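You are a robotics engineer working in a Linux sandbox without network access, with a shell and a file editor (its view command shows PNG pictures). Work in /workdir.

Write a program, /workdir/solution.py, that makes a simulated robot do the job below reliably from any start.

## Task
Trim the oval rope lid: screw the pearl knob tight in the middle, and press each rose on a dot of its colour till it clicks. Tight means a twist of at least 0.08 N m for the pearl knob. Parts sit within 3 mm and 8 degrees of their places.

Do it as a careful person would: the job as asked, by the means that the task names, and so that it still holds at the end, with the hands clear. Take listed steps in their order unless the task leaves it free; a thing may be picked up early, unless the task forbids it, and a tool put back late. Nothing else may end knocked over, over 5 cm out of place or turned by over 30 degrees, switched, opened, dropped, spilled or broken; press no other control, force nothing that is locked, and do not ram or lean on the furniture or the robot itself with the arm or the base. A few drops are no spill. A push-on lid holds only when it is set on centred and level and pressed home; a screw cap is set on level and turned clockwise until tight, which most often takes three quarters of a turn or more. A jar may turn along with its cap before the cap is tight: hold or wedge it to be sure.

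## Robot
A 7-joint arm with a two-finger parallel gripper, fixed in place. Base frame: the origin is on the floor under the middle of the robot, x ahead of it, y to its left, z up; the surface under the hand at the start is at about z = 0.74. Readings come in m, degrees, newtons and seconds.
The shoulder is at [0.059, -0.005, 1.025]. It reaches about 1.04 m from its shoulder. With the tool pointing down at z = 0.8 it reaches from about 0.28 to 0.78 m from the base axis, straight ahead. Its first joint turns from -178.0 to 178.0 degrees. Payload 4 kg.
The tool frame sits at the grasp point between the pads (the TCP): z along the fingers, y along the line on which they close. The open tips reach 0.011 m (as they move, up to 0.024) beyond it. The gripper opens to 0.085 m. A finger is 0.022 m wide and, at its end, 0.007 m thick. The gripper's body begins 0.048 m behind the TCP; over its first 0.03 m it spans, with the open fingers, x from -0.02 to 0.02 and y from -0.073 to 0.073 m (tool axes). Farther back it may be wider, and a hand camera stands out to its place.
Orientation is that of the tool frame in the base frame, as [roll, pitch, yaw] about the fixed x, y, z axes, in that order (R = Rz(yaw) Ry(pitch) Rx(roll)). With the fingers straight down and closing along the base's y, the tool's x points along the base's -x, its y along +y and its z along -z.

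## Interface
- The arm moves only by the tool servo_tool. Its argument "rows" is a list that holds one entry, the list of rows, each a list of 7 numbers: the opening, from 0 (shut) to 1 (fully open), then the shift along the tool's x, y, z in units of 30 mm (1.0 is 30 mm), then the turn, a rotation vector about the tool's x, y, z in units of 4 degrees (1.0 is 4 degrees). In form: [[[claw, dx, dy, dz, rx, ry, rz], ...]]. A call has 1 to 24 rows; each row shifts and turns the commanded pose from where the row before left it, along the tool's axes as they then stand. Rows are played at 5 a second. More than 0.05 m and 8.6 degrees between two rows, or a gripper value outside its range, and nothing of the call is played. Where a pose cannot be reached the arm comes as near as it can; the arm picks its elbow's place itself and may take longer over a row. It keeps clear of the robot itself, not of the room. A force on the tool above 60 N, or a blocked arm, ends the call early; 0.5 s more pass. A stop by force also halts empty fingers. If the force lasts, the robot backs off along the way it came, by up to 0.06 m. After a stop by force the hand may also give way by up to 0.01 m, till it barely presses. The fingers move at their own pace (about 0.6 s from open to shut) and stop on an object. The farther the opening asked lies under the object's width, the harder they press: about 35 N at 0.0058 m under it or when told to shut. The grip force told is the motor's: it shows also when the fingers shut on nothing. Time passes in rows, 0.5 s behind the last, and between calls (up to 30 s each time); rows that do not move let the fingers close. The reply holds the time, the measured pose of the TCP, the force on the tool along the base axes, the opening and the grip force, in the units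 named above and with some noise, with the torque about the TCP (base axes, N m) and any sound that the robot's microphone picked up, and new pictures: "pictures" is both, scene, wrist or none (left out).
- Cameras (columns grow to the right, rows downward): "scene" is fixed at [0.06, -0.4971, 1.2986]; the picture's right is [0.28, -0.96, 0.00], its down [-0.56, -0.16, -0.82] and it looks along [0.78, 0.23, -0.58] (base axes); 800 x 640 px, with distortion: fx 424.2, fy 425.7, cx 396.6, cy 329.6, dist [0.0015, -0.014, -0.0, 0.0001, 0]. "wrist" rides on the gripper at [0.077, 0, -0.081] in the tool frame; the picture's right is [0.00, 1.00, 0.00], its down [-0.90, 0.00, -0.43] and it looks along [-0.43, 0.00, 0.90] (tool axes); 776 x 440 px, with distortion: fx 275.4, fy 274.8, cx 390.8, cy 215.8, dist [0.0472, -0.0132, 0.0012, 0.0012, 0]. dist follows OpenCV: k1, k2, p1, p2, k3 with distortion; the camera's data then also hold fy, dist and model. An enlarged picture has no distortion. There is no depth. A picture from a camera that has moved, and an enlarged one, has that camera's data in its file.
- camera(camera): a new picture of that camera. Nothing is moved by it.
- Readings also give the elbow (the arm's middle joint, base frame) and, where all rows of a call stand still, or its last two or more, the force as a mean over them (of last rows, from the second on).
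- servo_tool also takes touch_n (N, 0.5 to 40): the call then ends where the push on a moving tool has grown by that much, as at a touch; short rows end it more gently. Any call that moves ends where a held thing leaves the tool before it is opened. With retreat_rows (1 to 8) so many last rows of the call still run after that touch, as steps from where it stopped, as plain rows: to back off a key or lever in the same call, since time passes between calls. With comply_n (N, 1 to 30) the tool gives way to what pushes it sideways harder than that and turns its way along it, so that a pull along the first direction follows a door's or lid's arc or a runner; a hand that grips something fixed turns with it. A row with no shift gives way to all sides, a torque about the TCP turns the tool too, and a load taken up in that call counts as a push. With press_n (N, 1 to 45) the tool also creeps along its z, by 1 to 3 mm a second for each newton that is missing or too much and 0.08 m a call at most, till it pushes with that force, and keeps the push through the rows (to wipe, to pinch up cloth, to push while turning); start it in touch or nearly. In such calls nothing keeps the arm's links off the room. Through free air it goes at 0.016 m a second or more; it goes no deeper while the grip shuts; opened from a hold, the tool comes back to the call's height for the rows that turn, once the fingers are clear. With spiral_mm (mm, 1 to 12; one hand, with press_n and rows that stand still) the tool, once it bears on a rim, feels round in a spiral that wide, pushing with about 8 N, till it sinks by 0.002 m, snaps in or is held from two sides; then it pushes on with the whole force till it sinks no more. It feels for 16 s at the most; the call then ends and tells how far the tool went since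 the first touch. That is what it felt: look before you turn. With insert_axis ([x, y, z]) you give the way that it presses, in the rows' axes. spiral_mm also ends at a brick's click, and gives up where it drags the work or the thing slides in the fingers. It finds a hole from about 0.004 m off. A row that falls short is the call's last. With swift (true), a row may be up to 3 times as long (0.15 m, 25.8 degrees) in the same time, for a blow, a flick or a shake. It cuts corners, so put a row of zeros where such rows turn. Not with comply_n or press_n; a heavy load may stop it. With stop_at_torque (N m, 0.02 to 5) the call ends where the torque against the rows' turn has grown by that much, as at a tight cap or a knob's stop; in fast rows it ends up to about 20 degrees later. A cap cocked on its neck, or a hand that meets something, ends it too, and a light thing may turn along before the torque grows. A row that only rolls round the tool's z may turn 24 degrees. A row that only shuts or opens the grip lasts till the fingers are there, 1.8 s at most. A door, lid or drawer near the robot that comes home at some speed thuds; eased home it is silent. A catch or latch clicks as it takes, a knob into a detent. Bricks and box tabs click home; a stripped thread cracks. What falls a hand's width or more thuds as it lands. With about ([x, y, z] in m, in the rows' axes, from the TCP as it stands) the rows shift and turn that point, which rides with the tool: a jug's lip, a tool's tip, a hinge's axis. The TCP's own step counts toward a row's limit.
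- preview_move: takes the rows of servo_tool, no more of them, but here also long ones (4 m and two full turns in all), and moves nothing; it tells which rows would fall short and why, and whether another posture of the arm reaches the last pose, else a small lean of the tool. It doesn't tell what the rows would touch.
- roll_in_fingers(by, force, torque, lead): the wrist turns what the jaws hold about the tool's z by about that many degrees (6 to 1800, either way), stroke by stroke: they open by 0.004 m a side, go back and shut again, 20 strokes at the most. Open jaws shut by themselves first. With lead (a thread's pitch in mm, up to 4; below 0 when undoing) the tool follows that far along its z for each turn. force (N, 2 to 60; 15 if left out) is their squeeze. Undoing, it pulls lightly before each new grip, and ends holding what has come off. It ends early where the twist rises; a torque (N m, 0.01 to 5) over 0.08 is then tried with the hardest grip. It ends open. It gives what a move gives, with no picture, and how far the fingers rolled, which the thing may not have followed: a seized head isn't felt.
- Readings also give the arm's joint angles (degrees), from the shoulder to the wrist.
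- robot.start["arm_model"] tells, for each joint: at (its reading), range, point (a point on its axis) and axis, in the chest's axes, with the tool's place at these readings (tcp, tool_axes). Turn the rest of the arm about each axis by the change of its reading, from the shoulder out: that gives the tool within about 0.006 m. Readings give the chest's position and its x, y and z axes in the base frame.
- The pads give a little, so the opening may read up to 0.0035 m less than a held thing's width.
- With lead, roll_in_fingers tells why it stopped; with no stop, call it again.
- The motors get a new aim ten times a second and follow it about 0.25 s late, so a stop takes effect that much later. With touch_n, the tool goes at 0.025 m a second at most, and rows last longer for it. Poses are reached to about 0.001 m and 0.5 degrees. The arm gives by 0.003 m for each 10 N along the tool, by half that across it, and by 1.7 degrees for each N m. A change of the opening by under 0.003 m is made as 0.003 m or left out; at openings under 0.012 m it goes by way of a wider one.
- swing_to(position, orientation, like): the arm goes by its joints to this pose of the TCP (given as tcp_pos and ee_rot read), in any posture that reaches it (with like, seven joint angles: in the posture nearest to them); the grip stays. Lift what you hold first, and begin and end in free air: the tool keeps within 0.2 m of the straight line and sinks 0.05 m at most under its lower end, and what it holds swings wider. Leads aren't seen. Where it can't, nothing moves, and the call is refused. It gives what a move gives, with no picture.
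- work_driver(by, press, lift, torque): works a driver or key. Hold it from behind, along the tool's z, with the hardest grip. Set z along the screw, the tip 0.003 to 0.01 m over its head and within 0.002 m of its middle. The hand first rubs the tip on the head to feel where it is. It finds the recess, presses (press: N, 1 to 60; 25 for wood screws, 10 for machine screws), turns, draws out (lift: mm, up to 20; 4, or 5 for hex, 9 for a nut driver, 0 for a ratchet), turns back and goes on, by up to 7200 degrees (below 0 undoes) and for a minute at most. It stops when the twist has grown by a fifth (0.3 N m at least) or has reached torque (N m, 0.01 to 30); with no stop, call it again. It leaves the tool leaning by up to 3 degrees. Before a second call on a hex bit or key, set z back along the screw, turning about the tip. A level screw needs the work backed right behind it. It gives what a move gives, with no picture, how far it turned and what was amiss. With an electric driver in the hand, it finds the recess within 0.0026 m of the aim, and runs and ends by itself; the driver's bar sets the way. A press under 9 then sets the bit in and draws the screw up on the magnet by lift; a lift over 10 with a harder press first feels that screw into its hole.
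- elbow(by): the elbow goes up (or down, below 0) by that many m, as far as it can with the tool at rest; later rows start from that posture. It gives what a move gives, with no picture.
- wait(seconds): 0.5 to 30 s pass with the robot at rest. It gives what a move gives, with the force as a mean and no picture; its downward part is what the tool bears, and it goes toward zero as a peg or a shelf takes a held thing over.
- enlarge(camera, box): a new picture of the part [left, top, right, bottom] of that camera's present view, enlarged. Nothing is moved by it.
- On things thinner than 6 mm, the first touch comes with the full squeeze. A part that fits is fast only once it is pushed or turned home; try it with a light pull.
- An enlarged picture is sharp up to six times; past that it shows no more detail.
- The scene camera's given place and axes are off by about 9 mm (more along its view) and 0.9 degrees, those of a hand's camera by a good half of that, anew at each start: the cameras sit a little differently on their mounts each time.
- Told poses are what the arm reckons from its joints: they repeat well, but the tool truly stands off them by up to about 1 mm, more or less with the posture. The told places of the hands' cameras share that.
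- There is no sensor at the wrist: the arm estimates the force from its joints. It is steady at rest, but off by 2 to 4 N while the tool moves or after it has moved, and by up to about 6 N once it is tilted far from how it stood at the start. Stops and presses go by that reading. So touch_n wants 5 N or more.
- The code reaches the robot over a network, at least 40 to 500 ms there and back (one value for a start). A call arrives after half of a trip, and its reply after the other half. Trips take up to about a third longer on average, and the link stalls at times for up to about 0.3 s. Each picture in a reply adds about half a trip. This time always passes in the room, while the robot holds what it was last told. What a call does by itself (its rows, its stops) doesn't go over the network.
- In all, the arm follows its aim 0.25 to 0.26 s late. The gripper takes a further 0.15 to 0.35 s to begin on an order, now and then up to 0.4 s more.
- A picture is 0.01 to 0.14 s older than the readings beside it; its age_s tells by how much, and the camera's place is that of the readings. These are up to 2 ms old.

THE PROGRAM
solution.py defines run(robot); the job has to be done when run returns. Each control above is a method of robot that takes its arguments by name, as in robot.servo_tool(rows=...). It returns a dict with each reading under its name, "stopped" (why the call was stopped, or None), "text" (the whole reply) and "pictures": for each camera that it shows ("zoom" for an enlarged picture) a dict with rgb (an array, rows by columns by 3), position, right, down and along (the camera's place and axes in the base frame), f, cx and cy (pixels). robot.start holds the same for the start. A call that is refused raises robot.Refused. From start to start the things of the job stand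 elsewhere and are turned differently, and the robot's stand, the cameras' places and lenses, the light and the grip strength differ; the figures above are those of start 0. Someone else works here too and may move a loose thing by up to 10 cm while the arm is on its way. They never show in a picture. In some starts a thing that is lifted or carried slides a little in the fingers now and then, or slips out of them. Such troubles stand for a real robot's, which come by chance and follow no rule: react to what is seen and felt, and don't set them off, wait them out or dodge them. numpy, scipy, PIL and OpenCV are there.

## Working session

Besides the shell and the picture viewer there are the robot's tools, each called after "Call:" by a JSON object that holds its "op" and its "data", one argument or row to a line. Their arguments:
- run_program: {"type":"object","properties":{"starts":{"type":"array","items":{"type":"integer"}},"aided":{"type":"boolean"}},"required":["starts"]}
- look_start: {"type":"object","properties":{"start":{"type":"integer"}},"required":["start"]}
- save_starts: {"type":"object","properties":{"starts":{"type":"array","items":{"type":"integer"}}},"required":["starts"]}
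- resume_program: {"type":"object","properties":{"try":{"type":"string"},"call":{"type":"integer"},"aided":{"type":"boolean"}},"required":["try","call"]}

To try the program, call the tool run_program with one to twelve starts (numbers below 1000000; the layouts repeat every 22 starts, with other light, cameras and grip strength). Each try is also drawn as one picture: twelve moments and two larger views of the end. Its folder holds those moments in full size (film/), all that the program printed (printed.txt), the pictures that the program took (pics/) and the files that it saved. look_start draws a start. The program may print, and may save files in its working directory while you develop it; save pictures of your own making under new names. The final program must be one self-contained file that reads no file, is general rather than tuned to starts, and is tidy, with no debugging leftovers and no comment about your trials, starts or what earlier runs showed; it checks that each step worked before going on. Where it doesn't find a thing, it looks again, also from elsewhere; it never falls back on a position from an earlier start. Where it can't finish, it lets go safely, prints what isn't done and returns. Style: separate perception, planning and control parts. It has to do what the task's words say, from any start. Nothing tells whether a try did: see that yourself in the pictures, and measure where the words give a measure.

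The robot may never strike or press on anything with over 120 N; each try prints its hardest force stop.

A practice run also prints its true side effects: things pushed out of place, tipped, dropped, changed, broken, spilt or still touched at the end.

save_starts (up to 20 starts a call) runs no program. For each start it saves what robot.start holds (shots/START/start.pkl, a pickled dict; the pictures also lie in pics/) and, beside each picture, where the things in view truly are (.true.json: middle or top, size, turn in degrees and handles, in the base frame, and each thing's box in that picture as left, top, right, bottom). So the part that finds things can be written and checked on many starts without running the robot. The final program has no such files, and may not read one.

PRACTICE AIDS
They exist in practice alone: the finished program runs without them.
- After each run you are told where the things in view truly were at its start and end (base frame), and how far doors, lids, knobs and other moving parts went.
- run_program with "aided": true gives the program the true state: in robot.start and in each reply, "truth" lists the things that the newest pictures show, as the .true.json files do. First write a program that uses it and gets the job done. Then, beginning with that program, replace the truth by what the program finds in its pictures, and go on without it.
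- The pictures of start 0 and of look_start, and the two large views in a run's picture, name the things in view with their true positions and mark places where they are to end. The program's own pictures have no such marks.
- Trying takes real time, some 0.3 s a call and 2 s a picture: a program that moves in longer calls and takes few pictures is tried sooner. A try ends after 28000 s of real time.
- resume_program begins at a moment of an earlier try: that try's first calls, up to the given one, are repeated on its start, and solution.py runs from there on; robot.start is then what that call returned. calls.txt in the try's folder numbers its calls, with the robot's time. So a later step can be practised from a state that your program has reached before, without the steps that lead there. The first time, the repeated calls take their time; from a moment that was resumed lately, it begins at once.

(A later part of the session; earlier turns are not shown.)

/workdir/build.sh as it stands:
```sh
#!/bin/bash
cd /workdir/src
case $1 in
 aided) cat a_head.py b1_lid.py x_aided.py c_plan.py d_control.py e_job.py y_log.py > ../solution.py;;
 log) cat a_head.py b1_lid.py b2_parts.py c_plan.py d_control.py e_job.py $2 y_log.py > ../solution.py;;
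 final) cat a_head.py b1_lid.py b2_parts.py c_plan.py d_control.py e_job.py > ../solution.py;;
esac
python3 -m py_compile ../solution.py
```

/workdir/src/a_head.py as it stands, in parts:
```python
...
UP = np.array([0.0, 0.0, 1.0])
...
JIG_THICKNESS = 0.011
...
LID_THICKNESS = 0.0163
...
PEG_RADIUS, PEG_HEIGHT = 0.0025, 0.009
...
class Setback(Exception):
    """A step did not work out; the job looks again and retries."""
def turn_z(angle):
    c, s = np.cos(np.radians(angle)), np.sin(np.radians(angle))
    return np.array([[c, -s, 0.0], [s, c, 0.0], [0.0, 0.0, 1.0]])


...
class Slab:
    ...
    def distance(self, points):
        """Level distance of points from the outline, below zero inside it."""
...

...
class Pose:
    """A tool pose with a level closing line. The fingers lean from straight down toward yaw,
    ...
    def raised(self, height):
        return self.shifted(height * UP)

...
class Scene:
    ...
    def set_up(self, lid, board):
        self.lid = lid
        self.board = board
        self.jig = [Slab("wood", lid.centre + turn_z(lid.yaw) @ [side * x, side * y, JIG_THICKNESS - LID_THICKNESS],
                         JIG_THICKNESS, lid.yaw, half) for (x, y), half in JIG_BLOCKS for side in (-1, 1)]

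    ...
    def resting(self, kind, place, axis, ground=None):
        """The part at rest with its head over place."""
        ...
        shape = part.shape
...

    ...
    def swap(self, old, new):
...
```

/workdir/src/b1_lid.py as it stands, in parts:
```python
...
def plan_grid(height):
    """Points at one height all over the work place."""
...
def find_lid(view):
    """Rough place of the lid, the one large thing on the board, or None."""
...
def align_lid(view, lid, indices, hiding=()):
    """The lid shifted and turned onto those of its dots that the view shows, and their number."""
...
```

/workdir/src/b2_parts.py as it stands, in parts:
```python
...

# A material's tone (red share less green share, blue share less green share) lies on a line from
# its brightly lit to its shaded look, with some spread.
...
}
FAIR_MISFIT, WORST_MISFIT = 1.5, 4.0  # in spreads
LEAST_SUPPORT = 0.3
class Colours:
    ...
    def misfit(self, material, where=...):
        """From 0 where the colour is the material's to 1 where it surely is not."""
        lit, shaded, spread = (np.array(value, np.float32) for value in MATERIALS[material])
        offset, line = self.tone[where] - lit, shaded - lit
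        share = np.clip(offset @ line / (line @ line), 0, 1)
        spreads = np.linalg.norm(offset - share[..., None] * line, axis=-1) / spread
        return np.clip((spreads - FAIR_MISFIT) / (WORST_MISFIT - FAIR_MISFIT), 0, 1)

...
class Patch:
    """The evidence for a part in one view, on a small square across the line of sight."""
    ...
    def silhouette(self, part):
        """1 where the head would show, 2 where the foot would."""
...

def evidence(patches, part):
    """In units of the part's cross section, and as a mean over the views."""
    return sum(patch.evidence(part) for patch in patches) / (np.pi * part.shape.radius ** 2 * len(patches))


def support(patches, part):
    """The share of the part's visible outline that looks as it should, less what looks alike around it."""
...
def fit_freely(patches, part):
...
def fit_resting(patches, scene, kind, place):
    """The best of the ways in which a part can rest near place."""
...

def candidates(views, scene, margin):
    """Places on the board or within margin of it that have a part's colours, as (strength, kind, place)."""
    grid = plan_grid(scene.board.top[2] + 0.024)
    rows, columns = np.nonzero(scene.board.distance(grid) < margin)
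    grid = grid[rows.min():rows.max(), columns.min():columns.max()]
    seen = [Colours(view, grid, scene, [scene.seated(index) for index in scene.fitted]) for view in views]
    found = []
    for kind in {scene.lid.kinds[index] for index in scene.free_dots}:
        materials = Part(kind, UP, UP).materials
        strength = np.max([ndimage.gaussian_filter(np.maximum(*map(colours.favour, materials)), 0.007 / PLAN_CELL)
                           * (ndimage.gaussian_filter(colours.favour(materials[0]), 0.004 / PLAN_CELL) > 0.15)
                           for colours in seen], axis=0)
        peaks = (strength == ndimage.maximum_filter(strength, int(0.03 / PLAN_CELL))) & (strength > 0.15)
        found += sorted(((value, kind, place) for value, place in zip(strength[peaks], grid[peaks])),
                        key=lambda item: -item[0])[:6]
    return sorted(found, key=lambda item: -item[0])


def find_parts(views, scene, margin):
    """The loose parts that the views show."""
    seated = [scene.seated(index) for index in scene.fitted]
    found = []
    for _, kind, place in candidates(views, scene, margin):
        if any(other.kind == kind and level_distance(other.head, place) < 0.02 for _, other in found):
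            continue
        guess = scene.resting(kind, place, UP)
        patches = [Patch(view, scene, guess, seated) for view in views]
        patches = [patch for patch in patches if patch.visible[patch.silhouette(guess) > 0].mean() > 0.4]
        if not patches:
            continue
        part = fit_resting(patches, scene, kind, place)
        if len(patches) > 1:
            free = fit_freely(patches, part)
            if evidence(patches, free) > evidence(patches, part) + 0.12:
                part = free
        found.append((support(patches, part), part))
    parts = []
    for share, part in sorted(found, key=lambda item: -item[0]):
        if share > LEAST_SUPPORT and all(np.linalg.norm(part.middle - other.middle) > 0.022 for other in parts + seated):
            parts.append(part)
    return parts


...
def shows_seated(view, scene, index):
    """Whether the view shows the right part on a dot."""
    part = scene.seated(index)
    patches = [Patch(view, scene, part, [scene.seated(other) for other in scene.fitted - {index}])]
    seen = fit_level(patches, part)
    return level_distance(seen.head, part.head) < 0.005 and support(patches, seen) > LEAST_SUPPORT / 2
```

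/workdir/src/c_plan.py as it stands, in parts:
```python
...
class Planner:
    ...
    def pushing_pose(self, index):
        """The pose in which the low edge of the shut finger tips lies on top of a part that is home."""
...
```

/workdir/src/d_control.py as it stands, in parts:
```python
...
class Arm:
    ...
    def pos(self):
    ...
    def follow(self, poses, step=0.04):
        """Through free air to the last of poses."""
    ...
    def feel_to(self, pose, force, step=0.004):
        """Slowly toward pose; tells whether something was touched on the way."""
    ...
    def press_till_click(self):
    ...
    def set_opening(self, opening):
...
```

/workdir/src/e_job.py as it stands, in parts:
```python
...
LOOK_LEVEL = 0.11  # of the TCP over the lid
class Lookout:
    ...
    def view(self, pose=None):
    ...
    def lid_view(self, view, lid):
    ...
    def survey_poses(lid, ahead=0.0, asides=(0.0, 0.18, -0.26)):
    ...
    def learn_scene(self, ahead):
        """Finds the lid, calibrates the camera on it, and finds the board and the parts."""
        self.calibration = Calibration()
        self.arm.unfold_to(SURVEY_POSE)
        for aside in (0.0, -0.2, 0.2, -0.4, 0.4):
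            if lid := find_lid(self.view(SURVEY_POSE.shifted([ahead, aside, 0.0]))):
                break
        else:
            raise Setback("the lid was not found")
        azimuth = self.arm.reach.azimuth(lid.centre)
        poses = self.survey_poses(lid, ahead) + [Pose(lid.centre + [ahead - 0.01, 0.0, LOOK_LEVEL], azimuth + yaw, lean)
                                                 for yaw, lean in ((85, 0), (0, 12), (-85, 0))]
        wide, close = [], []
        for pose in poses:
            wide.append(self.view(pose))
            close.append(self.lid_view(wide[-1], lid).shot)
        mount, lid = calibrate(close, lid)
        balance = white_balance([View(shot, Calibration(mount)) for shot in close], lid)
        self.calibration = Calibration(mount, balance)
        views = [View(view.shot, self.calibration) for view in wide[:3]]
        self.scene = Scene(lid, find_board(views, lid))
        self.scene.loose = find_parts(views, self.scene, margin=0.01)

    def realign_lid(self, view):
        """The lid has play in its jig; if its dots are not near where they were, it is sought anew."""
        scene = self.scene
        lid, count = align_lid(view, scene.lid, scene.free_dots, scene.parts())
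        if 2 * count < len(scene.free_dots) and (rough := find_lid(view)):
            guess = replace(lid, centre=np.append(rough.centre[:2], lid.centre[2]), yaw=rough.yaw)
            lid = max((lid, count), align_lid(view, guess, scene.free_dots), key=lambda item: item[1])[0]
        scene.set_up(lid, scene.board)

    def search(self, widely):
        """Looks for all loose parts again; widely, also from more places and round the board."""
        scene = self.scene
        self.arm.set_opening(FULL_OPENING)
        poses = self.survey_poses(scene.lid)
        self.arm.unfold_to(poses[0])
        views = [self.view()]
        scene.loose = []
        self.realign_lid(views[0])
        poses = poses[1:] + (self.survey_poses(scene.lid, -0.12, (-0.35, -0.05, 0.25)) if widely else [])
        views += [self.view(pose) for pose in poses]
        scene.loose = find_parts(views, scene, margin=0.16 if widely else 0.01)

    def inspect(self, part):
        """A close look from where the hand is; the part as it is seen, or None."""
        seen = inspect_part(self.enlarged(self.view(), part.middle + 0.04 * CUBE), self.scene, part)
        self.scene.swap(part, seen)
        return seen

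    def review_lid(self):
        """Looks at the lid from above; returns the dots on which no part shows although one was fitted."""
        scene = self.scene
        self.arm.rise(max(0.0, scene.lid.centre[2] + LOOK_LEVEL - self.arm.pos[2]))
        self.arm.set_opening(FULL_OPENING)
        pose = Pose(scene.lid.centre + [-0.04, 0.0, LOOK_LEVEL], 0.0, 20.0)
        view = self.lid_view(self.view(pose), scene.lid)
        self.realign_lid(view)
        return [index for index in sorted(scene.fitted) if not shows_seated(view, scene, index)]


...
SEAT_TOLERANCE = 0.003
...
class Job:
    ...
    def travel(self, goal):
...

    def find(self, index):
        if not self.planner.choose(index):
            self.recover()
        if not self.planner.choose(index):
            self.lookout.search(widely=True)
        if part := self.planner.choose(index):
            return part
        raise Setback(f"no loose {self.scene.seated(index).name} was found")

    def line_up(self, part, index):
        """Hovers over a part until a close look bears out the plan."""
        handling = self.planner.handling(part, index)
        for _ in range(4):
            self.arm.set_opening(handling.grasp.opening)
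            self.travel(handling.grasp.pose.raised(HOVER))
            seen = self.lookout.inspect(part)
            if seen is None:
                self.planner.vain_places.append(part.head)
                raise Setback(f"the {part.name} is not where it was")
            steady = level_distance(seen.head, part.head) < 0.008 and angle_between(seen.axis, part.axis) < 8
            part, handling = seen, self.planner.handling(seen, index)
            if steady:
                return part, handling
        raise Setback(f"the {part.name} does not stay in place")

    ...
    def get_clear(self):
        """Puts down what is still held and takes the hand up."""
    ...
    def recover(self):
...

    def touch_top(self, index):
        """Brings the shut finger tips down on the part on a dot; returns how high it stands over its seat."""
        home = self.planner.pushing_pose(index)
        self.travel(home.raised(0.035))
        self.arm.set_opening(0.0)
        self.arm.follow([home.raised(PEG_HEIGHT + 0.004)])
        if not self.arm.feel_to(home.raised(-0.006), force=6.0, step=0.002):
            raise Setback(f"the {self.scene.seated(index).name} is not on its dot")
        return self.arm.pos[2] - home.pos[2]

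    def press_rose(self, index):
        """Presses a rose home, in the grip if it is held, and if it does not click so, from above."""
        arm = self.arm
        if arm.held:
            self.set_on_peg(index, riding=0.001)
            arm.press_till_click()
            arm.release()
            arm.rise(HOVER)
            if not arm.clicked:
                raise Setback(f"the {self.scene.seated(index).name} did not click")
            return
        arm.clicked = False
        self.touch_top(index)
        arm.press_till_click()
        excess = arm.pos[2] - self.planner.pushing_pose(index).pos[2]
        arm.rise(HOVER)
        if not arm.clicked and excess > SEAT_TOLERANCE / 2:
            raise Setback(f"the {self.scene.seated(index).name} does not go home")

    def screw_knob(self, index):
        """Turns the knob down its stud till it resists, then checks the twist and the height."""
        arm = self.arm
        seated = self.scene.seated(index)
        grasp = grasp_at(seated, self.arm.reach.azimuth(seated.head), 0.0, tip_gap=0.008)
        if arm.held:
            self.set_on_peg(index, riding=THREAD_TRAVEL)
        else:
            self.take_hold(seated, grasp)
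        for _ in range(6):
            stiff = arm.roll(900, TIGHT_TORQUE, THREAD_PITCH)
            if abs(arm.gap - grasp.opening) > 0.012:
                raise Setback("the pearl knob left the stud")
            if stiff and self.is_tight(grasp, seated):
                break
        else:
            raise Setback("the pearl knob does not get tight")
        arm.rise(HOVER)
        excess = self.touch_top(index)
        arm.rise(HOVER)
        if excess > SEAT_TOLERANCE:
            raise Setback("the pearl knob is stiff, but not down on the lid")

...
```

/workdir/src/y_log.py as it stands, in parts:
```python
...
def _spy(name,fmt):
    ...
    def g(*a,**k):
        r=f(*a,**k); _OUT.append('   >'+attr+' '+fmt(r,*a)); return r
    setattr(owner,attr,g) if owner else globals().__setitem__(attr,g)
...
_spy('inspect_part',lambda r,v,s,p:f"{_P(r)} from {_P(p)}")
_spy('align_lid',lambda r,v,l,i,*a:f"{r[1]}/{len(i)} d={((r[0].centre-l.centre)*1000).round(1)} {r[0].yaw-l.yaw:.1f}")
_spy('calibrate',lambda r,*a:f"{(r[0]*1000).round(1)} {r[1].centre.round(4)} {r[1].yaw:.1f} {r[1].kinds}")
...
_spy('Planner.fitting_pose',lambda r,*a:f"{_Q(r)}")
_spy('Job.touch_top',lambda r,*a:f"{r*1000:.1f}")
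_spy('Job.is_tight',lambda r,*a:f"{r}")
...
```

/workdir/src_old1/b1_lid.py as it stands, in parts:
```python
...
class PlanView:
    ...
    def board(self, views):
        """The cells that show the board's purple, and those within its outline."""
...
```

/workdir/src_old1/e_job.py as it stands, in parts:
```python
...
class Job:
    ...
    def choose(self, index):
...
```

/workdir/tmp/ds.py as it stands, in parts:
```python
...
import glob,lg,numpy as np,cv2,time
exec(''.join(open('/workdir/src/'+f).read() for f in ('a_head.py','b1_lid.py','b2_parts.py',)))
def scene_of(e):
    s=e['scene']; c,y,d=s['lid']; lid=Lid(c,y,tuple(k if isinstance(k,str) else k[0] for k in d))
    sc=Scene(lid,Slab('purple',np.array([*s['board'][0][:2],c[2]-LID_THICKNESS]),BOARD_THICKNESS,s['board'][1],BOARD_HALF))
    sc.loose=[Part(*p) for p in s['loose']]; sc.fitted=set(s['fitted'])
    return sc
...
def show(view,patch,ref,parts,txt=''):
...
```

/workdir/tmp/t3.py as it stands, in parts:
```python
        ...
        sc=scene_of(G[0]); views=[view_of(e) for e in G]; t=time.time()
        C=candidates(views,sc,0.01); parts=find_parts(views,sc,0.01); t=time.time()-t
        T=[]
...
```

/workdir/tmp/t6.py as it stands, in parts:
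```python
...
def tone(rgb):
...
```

View /workdir/tmp/m.png

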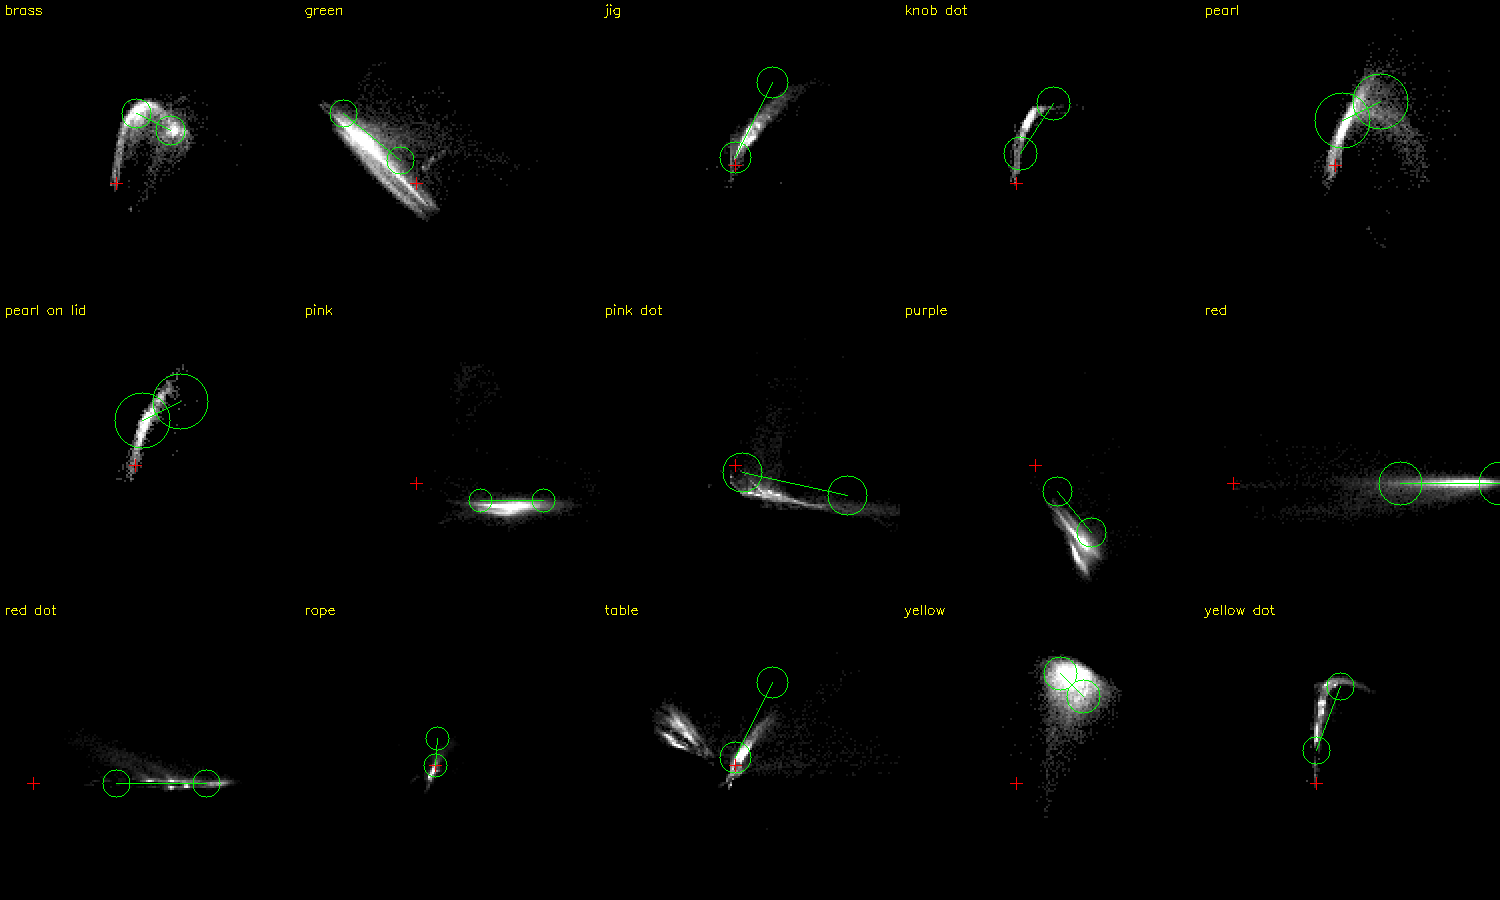

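```bash
cd /workdir/src; python3 - <<'EOF'
s=open('b2_parts.py').read()
i=s.index("# A material's tone"); j=s.index("FAIR_MISFIT, WORST")
s=s[:i]+'''# A material's tone (red share less green share, blue share less green share) runs along a path from
# its brightly lit to its shaded look, with some spread. Grey is (0, 0).
MATERIALS = {
    "purple": ([(0.035, 0.06), (0.07, 0.125)], 0.015),
    "rope": ([(-0.008, 0.022), (0.003, -0.002), (0.016, -0.02)], 0.008),
    "wood": ([(-0.005, 0.015), (0.06, -0.085)], 0.012),
    "mat": ([(-0.035, -0.015), (-0.09, -0.07)], 0.015),
    "red": ([(0.5, 0.005), (0.8, 0.0)], 0.045),
    "pink": ([(0.19, 0.068), (0.38, 0.068)], 0.024),
    "yellow": ([(0.14, -0.33), (0.22, -0.26)], 0.038),
    "green": ([(-0.05, -0.035), (-0.25, -0.21)], 0.027),
    "brass": ([(0.02, -0.17), (0.04, -0.22), (0.1, -0.235), (0.18, -0.16)], 0.026),
    "pearl": ([(-0.003, -0.01), (0.01, -0.055), (0.04, -0.1), (0.075, -0.06)], 0.015),
    "knob dot": ([(0.0, -0.03), (0.02, -0.15), (0.07, -0.23), (0.12, -0.23)], 0.022),
    "red dot": ([(0.25, 0.005), (0.55, 0.005)], 0.028),
    "pink dot": ([(0.0, 0.02), (0.05, 0.04), (0.16, 0.06)], 0.015),
    "yellow dot": ([(-0.005, -0.05), (0.015, -0.28), (0.09, -0.3)], 0.022),
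}
'''+s[j:]
old=s[s.index("        lit, shaded, spread ="):s.index("        return np.clip((spreads")]
s=s.replace(old,'''        path, spread = MATERIALS[material]
        corners = np.array(path, np.float32)
        spreads = np.inf
        for corner, leg in zip(corners, np.diff(corners, axis=0)):
            offset = self.tone[where] - corner
            share = np.clip(offset @ leg / (leg @ leg), 0, 1)
            spreads = np.minimum(spreads, np.linalg.norm(offset - share[..., None] * leg, axis=-1) / spread)
''')
s=s.replace('''def candidates(views, scene, margin):
    """Places on the board or within margin of it that have a part's colours, as (strength, kind, place)."""
    grid = plan_grid(scene.board.top[2] + 0.024)
    rows, columns = np.nonzero(scene.board.distance(grid) < margin)''','''def candidates(views, scene, area, margin):
    """Places on a slab or within margin of it that have a part's colours, as (strength, kind, place)."""
    grid = plan_grid(area.top[2] + 0.024)
    rows, columns = np.nonzero(area.distance(grid) < margin)''')
s=s.replace('''def find_parts(views, scene, margin):
    """The loose parts that the views show."""''','''def find_parts(views, scene, area, margin, known=()):
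    """The loose parts that the views show on and round a slab, added to those already known."""''')
s=s.replace("in candidates(views, scene, margin):","in candidates(views, scene, area, margin):")
s=s.replace("    parts = []\n    for share","    parts = list(known)\n    for share")
s=s.replace("Whether the view shows the right part on a dot.","Whether the view shows the right rose on a dot.")
open('b2_parts.py','w').write(s)

s=open('a_head.py').read()
s=s.replace('''lid.centre + turn_z(lid.yaw) @ [side * x, side * y, JIG_THICKNESS - LID_THICKNESS],
                         JIG_THICKNESS, lid.yaw, half)''','''lid.centre + turn_z(board.yaw) @ [side * x, side * y, JIG_THICKNESS - LID_THICKNESS],
                         JIG_THICKNESS, board.yaw, half)''')
open('a_head.py','w').write(s)

s=open('e_job.py').read()
s=s.replace("find_parts(views, self.scene, margin=0.01)","find_parts(views, self.scene, self.scene.board, margin=0.01)")
old=s[s.index("        views = [self.view()]\n"):s.index("    def inspect(")]
s=s.replace(old,'''        wide, close = [], []
        for pose in poses:
            wide.append(self.view(pose))
            close.append(self.lid_view(wide[-1], scene.lid))
        if widely:
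            wide += [self.view(pose) for pose in self.survey_poses(scene.lid, -0.12, (-0.35, -0.05, 0.25))]
        scene.loose = []
        self.realign_lid(close[0], wide[0])
        on_lid = find_parts(close, scene, scene.lid.slab, margin=0.01)
        scene.loose = find_parts(wide, scene, scene.board, margin=0.16 if widely else 0.01, known=on_lid)

''')
s=s.replace('''    def realign_lid(self, view):''','''    def realign_lid(self, close, wide):''')
s=s.replace("lid, count = align_lid(view, scene.lid,","lid, count = align_lid(close, scene.lid,").replace("(rough := find_lid(view))","(rough := find_lid(wide))").replace("align_lid(view, guess, scene.free_dots)","align_lid(wide, guess, scene.free_dots)")
old=s[s.index("        pose = Pose(scene.lid.centre + [-0.04"):s.index("\n\n# =====",s.index("def review_lid"))]
s=s.replace(old,'''        wide = self.view(Pose(scene.lid.centre + [-0.04, 0.0, LOOK_LEVEL], 0.0, 20.0))
        close = self.lid_view(wide, scene.lid)
        self.realign_lid(close, wide)
        return [index for index in sorted(scene.fitted)
                if scene.lid.kinds[index] != "knob" and not shows_seated(close, scene, index)]
''').replace("returns the dots on which no part shows although one was fitted","returns the dots on which no rose shows although one was fitted")
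old=s[s.index("    def find(self"):s.index("    def line_up")]
s=s.replace(old,'''    def find(self, index):
        """A part for a dot. The knob is hard to see on its own dot, so it is felt for there."""
        seated = self.scene.seated(index)
        if not self.planner.choose(index):
            self.recover()
        if not self.planner.choose(index) and seated.kind == "knob":
            if self.touch_top(index) is not None:
                self.scene.swap(None, seated)
            self.get_clear()
        if not self.planner.choose(index):
            self.lookout.search(widely=True)
        if part := self.planner.choose(index):
            return part
        raise Setback(f"no loose {seated.name} was found")

''')
old=s[s.index("    def touch_top"):s.index("    def press_rose")]
s=s.replace(old,'''    def touch_top(self, index):
        """Brings the shut finger tips down on a dot's part; how high it stands over its seat, or None if it is not there."""
        home = self.planner.pushing_pose(index)
        self.travel(home.raised(0.035))
        self.arm.set_opening(0.0)
        self.arm.follow([home.raised(PEG_HEIGHT + 0.004)])
        touched = self.arm.feel_to(home.raised(-0.005), force=6.0, step=0.002)
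        return self.arm.pos[2] - home.pos[2] if touched else None

''')
s=s.replace('''        self.touch_top(index)
        arm.press_till_click()''','''        if self.touch_top(index) is None:
            raise Setback(f"the {name} is not on its dot")
        arm.press_till_click()''')
s=s.replace('''if it does not click so, from above."""
        arm = self.arm
''','''if it does not click so, from above."""
        arm, name = self.arm, self.scene.seated(index).name
''').replace("f\"the {self.scene.seated(index).name} did not click\"","f\"the {name} did not click\"").replace("f\"the {self.scene.seated(index).name} does not go home\"","f\"the {name} does not go home\"")
s=s.replace('''        if excess > SEAT_TOLERANCE:
            raise Setback("the pearl knob is stiff''','''        if excess is None or excess > SEAT_TOLERANCE:
            raise Setback("the pearl knob is stiff''')
open('e_job.py','w').write(s)
s=open('y_log.py').read()
s=s.replace("""lambda r,*a:f"{r*1000:.1f}")""","""lambda r,*a:f"{r and round(r*1000,1)}")""")
s=s.replace("_spy('align_lid',lambda r,v,l,i,*a:f\"{r[1]}/{len(i)} d={((r[0].centre-l.centre)*1000).round(1)} {r[0].yaw-l.yaw:.1f}\")","_spy('align_lid',lambda r,v,l,i,*a:l.kinds and f\"{r[1]}/{len(i)} d={((r[0].centre-l.centre)*1000).round(1)} {r[0].yaw-l.yaw:.1f}\")")
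s=s.replace("r=f(*a,**k); _OUT.append('   >'+attr+' '+fmt(r,*a)); return r","r=f(*a,**k); t=fmt(r,*a)\n        if t!=(): _OUT.append('   >'+attr+' '+t)\n        return r")
open('y_log.py','w').write(s)
EOF
cd ../tmp; sed -i 's/candidates(views,sc,0.01); parts=find_parts(views,sc,0.01)/candidates(views,sc,sc.board,0.01); parts=find_parts(views,sc,sc.board,0.01)/' t3.py
(python3 t2.py '012*' '013*' '014*' > o2.txt 2>&1; python3 t5.py '017*' >> o2.txt 2>&1 ) & python3 t3.py '012*' '013*' '014*' > o3.txt 2>&1; wait; cat o2.txt; cut -c1-150 o3.txt
```

```text
012_start0 77 red truth False got False 0.0
013_start6 46 red truth False got False 0.0
014_start30 155 yellow truth False got False 0.0
014_start51 57 red truth False got False 0.0
knob lying 31 mean [-0.12  0.75  1.31  0.8   0.19] std [0.88 1.05 0.84 0.06 0.01] maxerr 3.0 maxang 3.0 minsup 0.62
knob upright 22 mean [-0.94  1.29  0.    0.86  0.19] std [0.85 0.88 0.   0.04 0.01] maxerr 3.6 maxang 0.0 minsup 0.66
pink upright 34 mean [-0.81  0.91  0.    0.9   0.18] std [0.86 1.02 0.   0.03 0.01] maxerr 3.2 maxang 0.0 minsup 0.79
red upright 37 mean [-0.87  0.45  0.    0.85  0.18] std [1.2  1.1  0.   0.05 0.01] maxerr 3.9 maxang 0.0 minsup 0.6
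yellow upright 40 mean [-1.12  0.67  0.    0.84  0.18] std [0.84 0.99 0.   0.04 0.01] maxerr 3.2 maxang 0.0 minsup 0.72
('knob', True) 16 min [0.07 0.06 0.66] max [0.13 0.12 2.2 ]
('pink', False) 18 min [-0.82 -0.88  4.1 ] max [-0.36 -0.51  7.61]
('pink', True) 14 min [0.79 0.71 0.2 ] max [0.84 0.83 2.7 ]
('red', False) 10 min [-0.3  -0.57  7.34] max [-0.25 -0.52  8.79]
('red', True) 22 min [0.4  0.39 0.13] max [0.7  0.68 2.39]
('yellow', False) 26 min [-0.71 -0.75  4.21] max [-0.09 -0.35  8.02]
('yellow', True) 6 min [0.4  0.33 0.82] max [0.61 0.59 3.12]
012_start0 3 9 kpprryy minsup 0.65 t3.8  
012_start0 82 6 ppryy minsup 0.65 t1.9  
012_start1 3 9 kpprryy minsup 0.67 t4.1  
013_start10 3 10 kpprryy minsup 0.66 t4.6  
013_start11 3 9 kpprryy minsup 0.61 t4.2  
013_start2 3 10 kpprryy minsup 0.69 t4.8  
013_start3 3 9 kpprryy minsup 0.64 t3.9  
013_start4 3 10 kkpprryy minsup -0.23 t4.1 ['knob lying d489 a96 s-0.23'] 
013_start5 3 10 kpprryy minsup 0.71 t3.7  
013_start6 3 9 kpprryy minsup 0.68 t3.8 ['red upright d4 a0 s0.75'] 
013_start6 51 6 pprryy minsup 0.69 t1.8  
013_start7 3 9 kpprryy minsup 0.65 t3.9  
013_start8 3 9 kpprryy minsup 0.64 t3.8  
013_start9 3 9 kpprryy minsup 0.67 t3.8  
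014_start24 3 10 kpprryy minsup 0.71 t4.1  
014_start24 61 8 pprryy minsup 0.66 t2.2  
014_start24 68 9 pprryy minsup 0.71 t2.7  
014_start24 75 9 pprryy minsup 0.72 t2.8  
014_start27 3 8 kpprryy minsup 0.67 t3.8  
014_start30 3 8 kpprryy minsup 0.69 t3.8  
014_start30 149 1 y minsup 0.72 t0.8  
014_start30 161 1 y minsup 0.74 t0.8  
014_start33 3 10 kpprryy minsup 0.66 t4.5 ['yellow upright d4 a0 s0.68'] 
014_start33 39 7 kpprryy minsup 0.55 t2.3 ['yellow upright d4 a0 s0.68'] 
014_start33 91 5 ppryy minsup 0.63 t1.9 ['red lying d2 a160 s0.63'] 
014_start33 99 5 ppryy minsup 0.63 t1.7 ['red lying d2 a159 s0.63'] 
014_start45 3 8 kpprryy minsup 0.67 t3.7  
014_start48 3 9 kpprryy minsup 0.65 t4.2  
014_start51 3 8 kpprryy minsup 0.66 t4.0  
014_start51 62 6 pprryy minsup 0.66 t2.2  
014_start51 69 6 pprryy minsup 0.65 t2.2  
014_start54 3 10 kpprryy minsup 0.69 t4.7  
[[1.66752184 0.        ]
 [2.80919667 0.6455488 ]]
```

```bash
cd /workdir/tmp; sed -i "s/sc.loose=\[Part(\*p) for p in s\['loose'\]\]/sc.loose=[sc.resting(*p) if Part(*p).stance=='upright' else Part(*p) for p in s['loose']]/" ds.py; python3 t2.py '012*' '013*' '014*' | tail -5; python3 t3.py 013_start4; cp m.png m2.png; python3 lg.py 2 776 013_start4:5,7
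```

```text
knob lying 31 mean [-0.1   0.81  1.28  0.8   0.21] std [0.91 1.05 0.97 0.06 0.01] maxerr 3.1 maxang 3.0 minsup 0.62
knob upright 22 mean [-0.96  1.3   0.    0.86  0.2 ] std [0.87 0.9  0.   0.04 0.01] maxerr 3.6 maxang 0.0 minsup 0.67
pink upright 34 mean [-0.11  0.66  0.    0.86  0.19] std [0.79 0.75 0.   0.03 0.01] maxerr 2.5 maxang 0.0 minsup 0.76
red upright 37 mean [-0.24  0.61  0.    0.81  0.19] std [1.03 0.78 0.   0.05 0.01] maxerr 2.9 maxang 0.0 minsup 0.56
yellow upright 40 mean [-0.45  0.57  0.    0.8   0.19] std [0.84 0.77 0.   0.04 0.01] maxerr 2.4 maxang 0.0 minsup 0.67
013_start4 3 10 kkpprryy minsup -0.23 t4.9 ['knob lying d489 a96 s-0.23'] 
[[  2.22584047   0.        ]
 [148.80119862  32.79888314]]
```

View /workdir/tmp/m2.png

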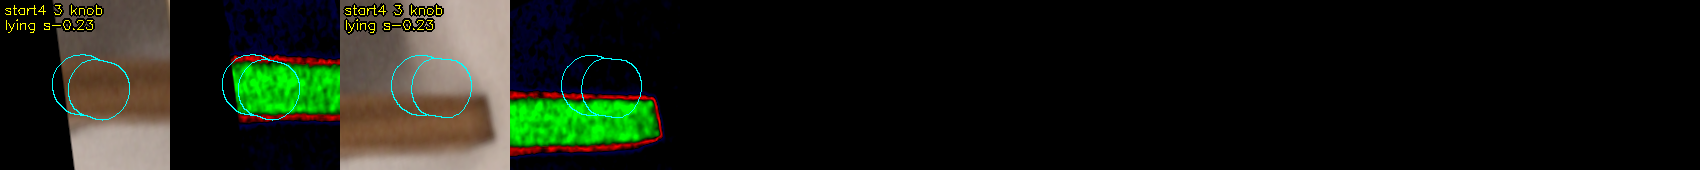

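View /workdir/tmp/m.png

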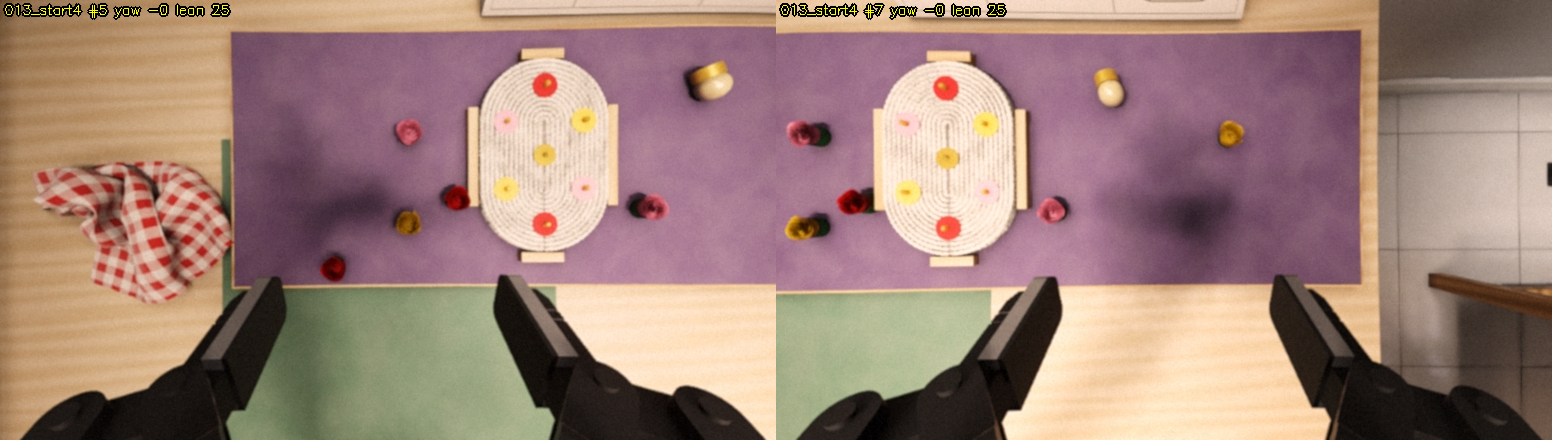

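```bash
cd /workdir/src; python3 - <<'EOF'
s=open('b2_parts.py').read()
old=s[s.index("        guess = scene.resting(kind, place, UP)\n"):s.index("    parts = list(known)")]
s=s.replace(old,'''        if not (patches := patches_of(views, scene, scene.resting(kind, place, UP), seated)):
            continue
        part = fit_resting(patches, scene, kind, place)
        if len(patches) > 1:
            free = fit_freely(patches, part)
            if evidence(patches, free) > evidence(patches, part) + 0.12 and abs(free.bottom - part.bottom) < 0.02:
                part = free
        if area.distance(part.middle) < margin:
            found.append((support(patches_of(views, scene, part, seated), part), part))
''')
s=s.replace('''def evidence(patches, part):''','''def patches_of(views, scene, part, hiding):
    """From those views that show a good deal of the part."""
    patches = [Patch(view, scene, part, hiding) for view in views]
    return [patch for patch in patches if patch.visible[patch.silhouette(part) > 0].mean() > 0.4]


def evidence(patches, part):''')
open('b2_parts.py','w').write(s)
EOF
cd ../tmp; python3 t3.py 013_start4 014_start33 014_start24; cd ..; ./build.sh log
```

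```text
013_start4 3 10 kpprryy minsup 0.62 t6.0  
014_start33 3 10 kpprryy minsup 0.66 t5.7 ['yellow upright d4 a0 s0.68'] 
014_start33 39 7 kpprryy minsup 0.55 t3.1 ['yellow upright d4 a0 s0.68'] 
014_start33 91 5 ppryy minsup 0.63 t2.4 ['red lying d2 a160 s0.63'] 
014_start33 99 5 ppryy minsup 0.63 t2.3 ['red lying d2 a159 s0.63'] 
014_start24 3 10 kpprryy minsup 0.71 t5.4  
014_start24 61 8 pprryy minsup 0.66 t2.9  
014_start24 68 9 pprryy minsup 0.71 t3.4  
014_start24 75 9 pprryy minsup 0.69 t3.5  
[[1.71056312 0.        ]
 [3.15636785 0.        ]]
```

Call:
{"op": "run_program", "data": {
  "starts": [24,33,51,224,247,440,227],
  "aided": true
}}

```text
start 24: the program ran to its end; ended at 774 s after 296 calls; force stops 0; side effects: none; picture: runs/018_start24/film.png
truly, at the start (base frame, m): press rose middle [0.789, 0.042, 0.768], turned -164.0 degrees; press rose middle [0.656, -0.197, 0.768], turned 2.0 degrees; press rose middle [0.67, 0.103, 0.768], turned 144.0 degrees; press rose middle [0.568, 0.028, 0.768], turned 109.0 degrees; press rose middle [0.716, 0.031, 0.768], turned -105.0 degrees; press rose middle [0.671, -0.526, 0.768], turned -99.0 degrees; pearl knob middle [0.682, -0.333, 0.769], turned -45.0 degrees; purple work board middle [0.69, -0.15, 0.753], turned -90.0 degrees; oval rope lid middle [0.69, -0.09, 0.767], turned 0.0 degrees
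truly, at the end (base frame, m): press rose middle [0.771, -0.089, 0.785], turned -176.0 degrees; press rose middle [0.729, -0.045, 0.785], turned 95.0 degrees; press rose middle [0.73, -0.135, 0.785], turned 123.0 degrees; press rose middle [0.607, -0.091, 0.785], turned 142.0 degrees; press rose middle [0.65, -0.136, 0.785], turned -120.0 degrees; press rose middle [0.649, -0.046, 0.785], turned -63.0 degrees; pearl knob middle [0.689, -0.09, 0.79], turned -10.0 degrees; oval rope lid middle [0.689, -0.09, 0.767], turned 1.0 degrees; purple work board middle [0.69, -0.15, 0.753], turned -90.0 degrees; leaflet middle [0.973, -0.21, 0.873], turned -90.0 degrees
Trying again: the pearl knob is not between the fingers
Trying again: the red rose did not click
Trying again: the pink rose is not between the fingers
Trying again: the pink rose did not click
Done: the knob is tight and the six roses are home.

start 33: the program ran to its end; ended at 1902 s after 1050 calls; force stops 0; side effects: none; picture: runs/018_start33/film.png
truly, at the start (base frame, m): press rose middle [0.722, -0.249, 0.768], turned 32.0 degrees; press rose middle [0.763, -0.322, 0.768], turned 63.0 degrees; press rose middle [0.721, 0.18, 0.768], turned -173.0 degrees; press rose middle [0.705, 0.054, 0.768], turned -173.0 degrees; press rose middle [0.765, 0.02, 0.768], turned -2.0 degrees; press rose middle [0.685, -0.529, 0.768], turned 76.0 degrees; pearl knob middle [0.649, -0.396, 0.769], turned -78.0 degrees; oval rope lid middle [0.69, -0.14, 0.767], turned 0.0 degrees
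truly, at the end (base frame, m): press rose middle [0.777, -0.143, 0.785], turned 112.0 degrees; press rose middle [0.654, -0.186, 0.785], turned 75.0 degrees; press rose middle [0.656, -0.096, 0.785], turned 167.0 degrees; press rose middle [0.613, -0.14, 0.785], turned 173.0 degrees; press rose middle [0.736, -0.097, 0.785], turned 12.0 degrees; press rose middle [0.734, -0.187, 0.785], turned 91.0 degrees; pearl knob middle [0.695, -0.141, 0.79], turned -20.0 degrees; oval rope lid middle [0.695, -0.141, 0.767], turned -1.0 degrees; purple work board middle [0.694, -0.201, 0.753], turned -90.0 degrees; leaflet middle [0.974, -0.13, 0.873], turned -91.0 degrees
Trying again: the red rose does not show on its dot
Trying again: the yellow rose does not show on its dot
Trying again: the pink rose does not go home
Trying again: the pink rose does not go home
Trying again: the red rose does not show on its dot
Trying again: the red rose does not go home
Trying again: the red rose does not go home
Trying again: the red rose does not go home
Trying again: the red rose does not go home
Trying again: the red rose does not go home
Trying again: the red rose does not go home
Trying again: the red rose does not go home
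Trying again: the red rose does not go home
Trying again: the red rose does not go home
Trying again: the red rose does not go home
Trying again: the red rose does not go home
Trying again: the pink rose does not go home
Trying again: the pink rose does not go home
Trying again: the pink rose does not go home
Trying again: the pink rose does not go home
Trying again: the pink rose does not go home
Trying again: the pink rose does not go home
Trying again: the pink rose does not go home
Trying again: the pink rose does not go home
Trying again: the pink rose does not go home
Trying again: the pink rose does not go home
Trying again: the pink rose does not go home
Trying again: the yellow rose does not go home
Trying again: the yellow rose does not go home
Trying again: the yellow rose does not go home
Trying again: the yellow rose does not go home
Trying again: the yellow rose does not go home
Trying again: the yellow rose does not go home
Trying again: the yellow rose does not go home
Trying again: the yellow rose does not go home
Trying again: the yellow rose does not go home
Trying again: the yellow rose does not go home
Trying again: the yellow rose does not go home
Not done: red rose, pink rose, yellow rose

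start 51: the program ran to its end; ended at 577 s after 224 calls; force stops 0; side effects: none; picture: runs/018_start51/film.png
truly, at the start (base frame, m): press rose middle [0.77, 0.098, 0.768], turned -166.0 degrees; press rose middle [0.709, -0.159, 0.768], turned 90.0 degrees; press rose middle [0.632, 0.282, 0.768], turned 176.0 degrees; press rose middle [0.552, 0.09, 0.768], turned 28.0 degrees; press rose middle [0.704, 0.126, 0.768], turned 21.0 degrees; press rose middle [0.665, -0.43, 0.768], turned 87.0 degrees; pearl knob middle [0.619, -0.256, 0.769], turned 100.0 degrees; napkin middle [0.625, 0.463, 0.759], its own corners [[0.63, 0.576, 0.741], [0.667, 0.484, 0.741], [0.585, 0.369, 0.741], [0.54, 0.522, 0.741]], 33% lying open
truly, at the end (base frame, m): press rose middle [0.772, -0.04, 0.785], turned -177.0 degrees; press rose middle [0.65, -0.085, 0.785], turned 151.0 degrees; press rose middle [0.65, 0.005, 0.785], turned 147.0 degrees; press rose middle [0.608, -0.04, 0.785], turned -37.0 degrees; press rose middle [0.73, 0.005, 0.785], turned 22.0 degrees; press rose middle [0.73, -0.085, 0.785], turned 118.0 degrees; pearl knob middle [0.69, -0.04, 0.79], turned -128.0 degrees; oval rope lid middle [0.69, -0.04, 0.767], turned 0.0 degrees; purple work board middle [0.69, -0.1, 0.753], turned -90.0 degrees; leaflet middle [0.968, -0.115, 0.873], turned -91.0 degrees
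Trying again: the pearl knob is not where it was
Done: the knob is tight and the six roses are home.

start 224: the program ran to its end; ended at 550 s after 220 calls; force stops 0; side effects: none; picture: runs/018_start224/film.png
truly, at the start (base frame, m): press rose middle [0.638, 0.213, 0.768], turned -88.0 degrees; press rose middle [0.626, -0.011, 0.768], turned -71.0 degrees; press rose middle [0.61, 0.272, 0.768], turned 155.0 degrees; press rose middle [0.557, 0.361, 0.768], turned 126.0 degrees; press rose middle [0.719, 0.27, 0.768], turned 93.0 degrees; press rose middle [0.717, -0.224, 0.768], turned 59.0 degrees; pearl knob middle [0.771, -0.081, 0.769], turned -72.0 degrees; purple work board middle [0.69, 0.05, 0.753], turned -90.0 degrees
truly, at the end (base frame, m): press rose middle [0.771, 0.109, 0.785], turned -178.0 degrees; press rose middle [0.649, 0.064, 0.785], turned -124.0 degrees; press rose middle [0.729, 0.064, 0.785], turned 124.0 degrees; press rose middle [0.607, 0.109, 0.785], turned 98.0 degrees; press rose middle [0.729, 0.154, 0.785], turned 86.0 degrees; press rose middle [0.649, 0.154, 0.785], turned 84.0 degrees; pearl knob middle [0.689, 0.109, 0.79], turned 30.0 degrees; oval rope lid middle [0.689, 0.109, 0.767], turned 0.0 degrees; purple work board middle [0.69, 0.05, 0.753], turned -90.0 degrees; leaflet middle [0.967, -0.035, 0.873], turned -90.0 degrees
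Trying again: the yellow rose did not meet its peg
Done: the knob is tight and the six roses are home.

start 247: the program ran to its end; ended at 578 s after 208 calls; force stops 0; side effects: none; picture: runs/018_start247/film.png
truly, at the start (base frame, m): press rose middle [0.712, -0.033, 0.768], turned -32.0 degrees; press rose middle [0.831, -0.073, 0.768], turned -18.0 degrees; press rose middle [0.658, 0.398, 0.768], turned 25.0 degrees; press rose middle [0.575, 0.24, 0.768], turned 112.0 degrees; press rose middle [0.636, 0.222, 0.768], turned 42.0 degrees; press rose middle [0.596, -0.08, 0.768], turned -128.0 degrees; pearl knob middle [0.78, -0.111, 0.769], turned 103.0 degrees; oval rope lid middle [0.69, 0.11, 0.767], turned 0.0 degrees; purple work board middle [0.69, 0.05, 0.753], turned -90.0 degrees
truly, at the end (base frame, m): press rose middle [0.771, 0.112, 0.785], turned -21.0 degrees; press rose middle [0.65, 0.064, 0.785], turned -21.0 degrees; press rose middle [0.648, 0.154, 0.785], turned -1.0 degrees; press rose middle [0.607, 0.109, 0.785], turned 93.0 degrees; press rose middle [0.728, 0.156, 0.785], turned -35.0 degrees; press rose middle [0.73, 0.066, 0.785], turned -91.0 degrees; pearl knob middle [0.689, 0.11, 0.79], turned -156.0 degrees; oval rope lid middle [0.689, 0.11, 0.767], turned 1.0 degrees; purple work board middle [0.69, 0.05, 0.753], turned -90.0 degrees; leaflet middle [0.973, 0.029, 0.873], turned -92.0 degrees
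Done: the knob is tight and the six roses are home.

start 440: the program ran to its end; ended at 573 s after 220 calls; force stops 0; side effects: none; picture: runs/018_start440/film.png
truly, at the start (base frame, m): press rose middle [0.738, -0.008, 0.768], turned 37.0 degrees; press rose middle [0.72, -0.265, 0.768], turned -55.0 degrees; press rose middle [0.669, 0.108, 0.768], turned -177.0 degrees; press rose middle [0.583, 0.092, 0.768], turned -119.0 degrees; press rose middle [0.628, -0.018, 0.768], turned 167.0 degrees; press rose middle [0.596, -0.314, 0.768], turned 153.0 degrees; pearl knob middle [0.778, -0.359, 0.769], turned 16.0 degrees; napkin middle [0.625, 0.362, 0.759], its own corners [[0.63, 0.475, 0.741], [0.667, 0.383, 0.741], [0.585, 0.269, 0.741], [0.54, 0.422, 0.741]], 33% lying open
truly, at the end (base frame, m): press rose middle [0.771, -0.139, 0.785], turned 29.0 degrees; press rose middle [0.65, -0.186, 0.785], turned -1.0 degrees; press rose middle [0.648, -0.096, 0.785], turned 173.0 degrees; press rose middle [0.607, -0.142, 0.785], turned 176.0 degrees; press rose middle [0.728, -0.095, 0.785], turned -139.0 degrees; press rose middle [0.73, -0.185, 0.785], turned 169.0 degrees; pearl knob middle [0.689, -0.141, 0.79], turned -14.0 degrees; oval rope lid middle [0.689, -0.141, 0.767], turned 1.0 degrees; purple work board middle [0.69, -0.2, 0.753], turned -90.0 degrees; leaflet middle [0.976, -0.189, 0.873], turned -90.0 degrees
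Trying again: the pink rose is not where it was
Done: the knob is tight and the six roses are home.

start 227: the program ran to its end; ended at 571 s after 223 calls; force stops 0; side effects: none; picture: runs/018_start227/film.png
truly, at the start (base frame, m): press rose middle [0.77, 0.098, 0.768], turned -166.0 degrees; press rose middle [0.709, -0.159, 0.768], turned 90.0 degrees; press rose middle [0.632, 0.282, 0.768], turned 176.0 degrees; press rose middle [0.552, 0.09, 0.768], turned 28.0 degrees; press rose middle [0.704, 0.126, 0.768], turned 21.0 degrees; press rose middle [0.665, -0.43, 0.768], turned 87.0 degrees; pearl knob middle [0.619, -0.256, 0.769], turned 100.0 degrees; oval rope lid middle [0.69, -0.04, 0.767], turned 0.0 degrees; purple work board middle [0.69, -0.1, 0.753], turned -90.0 degrees
truly, at the end (base frame, m): press rose middle [0.771, -0.039, 0.785], turned -176.0 degrees; press rose middle [0.65, -0.086, 0.785], turned 91.0 degrees; press rose middle [0.648, 0.004, 0.785], turned 147.0 degrees; press rose middle [0.607, -0.041, 0.785], turned -33.0 degrees; press rose middle [0.728, 0.006, 0.785], turned 24.0 degrees; press rose middle [0.73, -0.084, 0.785], turned 120.0 degrees; pearl knob middle [0.689, -0.04, 0.79], turned -177.0 degrees; oval rope lid middle [0.689, -0.04, 0.767], turned 1.0 degrees; purple work board middle [0.69, -0.1, 0.753], turned -90.0 degrees; leaflet middle [0.968, -0.115, 0.873], turned -91.0 degrees
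Trying again: the pink rose is not between the fingers
Done: the knob is tight and the six roses are home.
```

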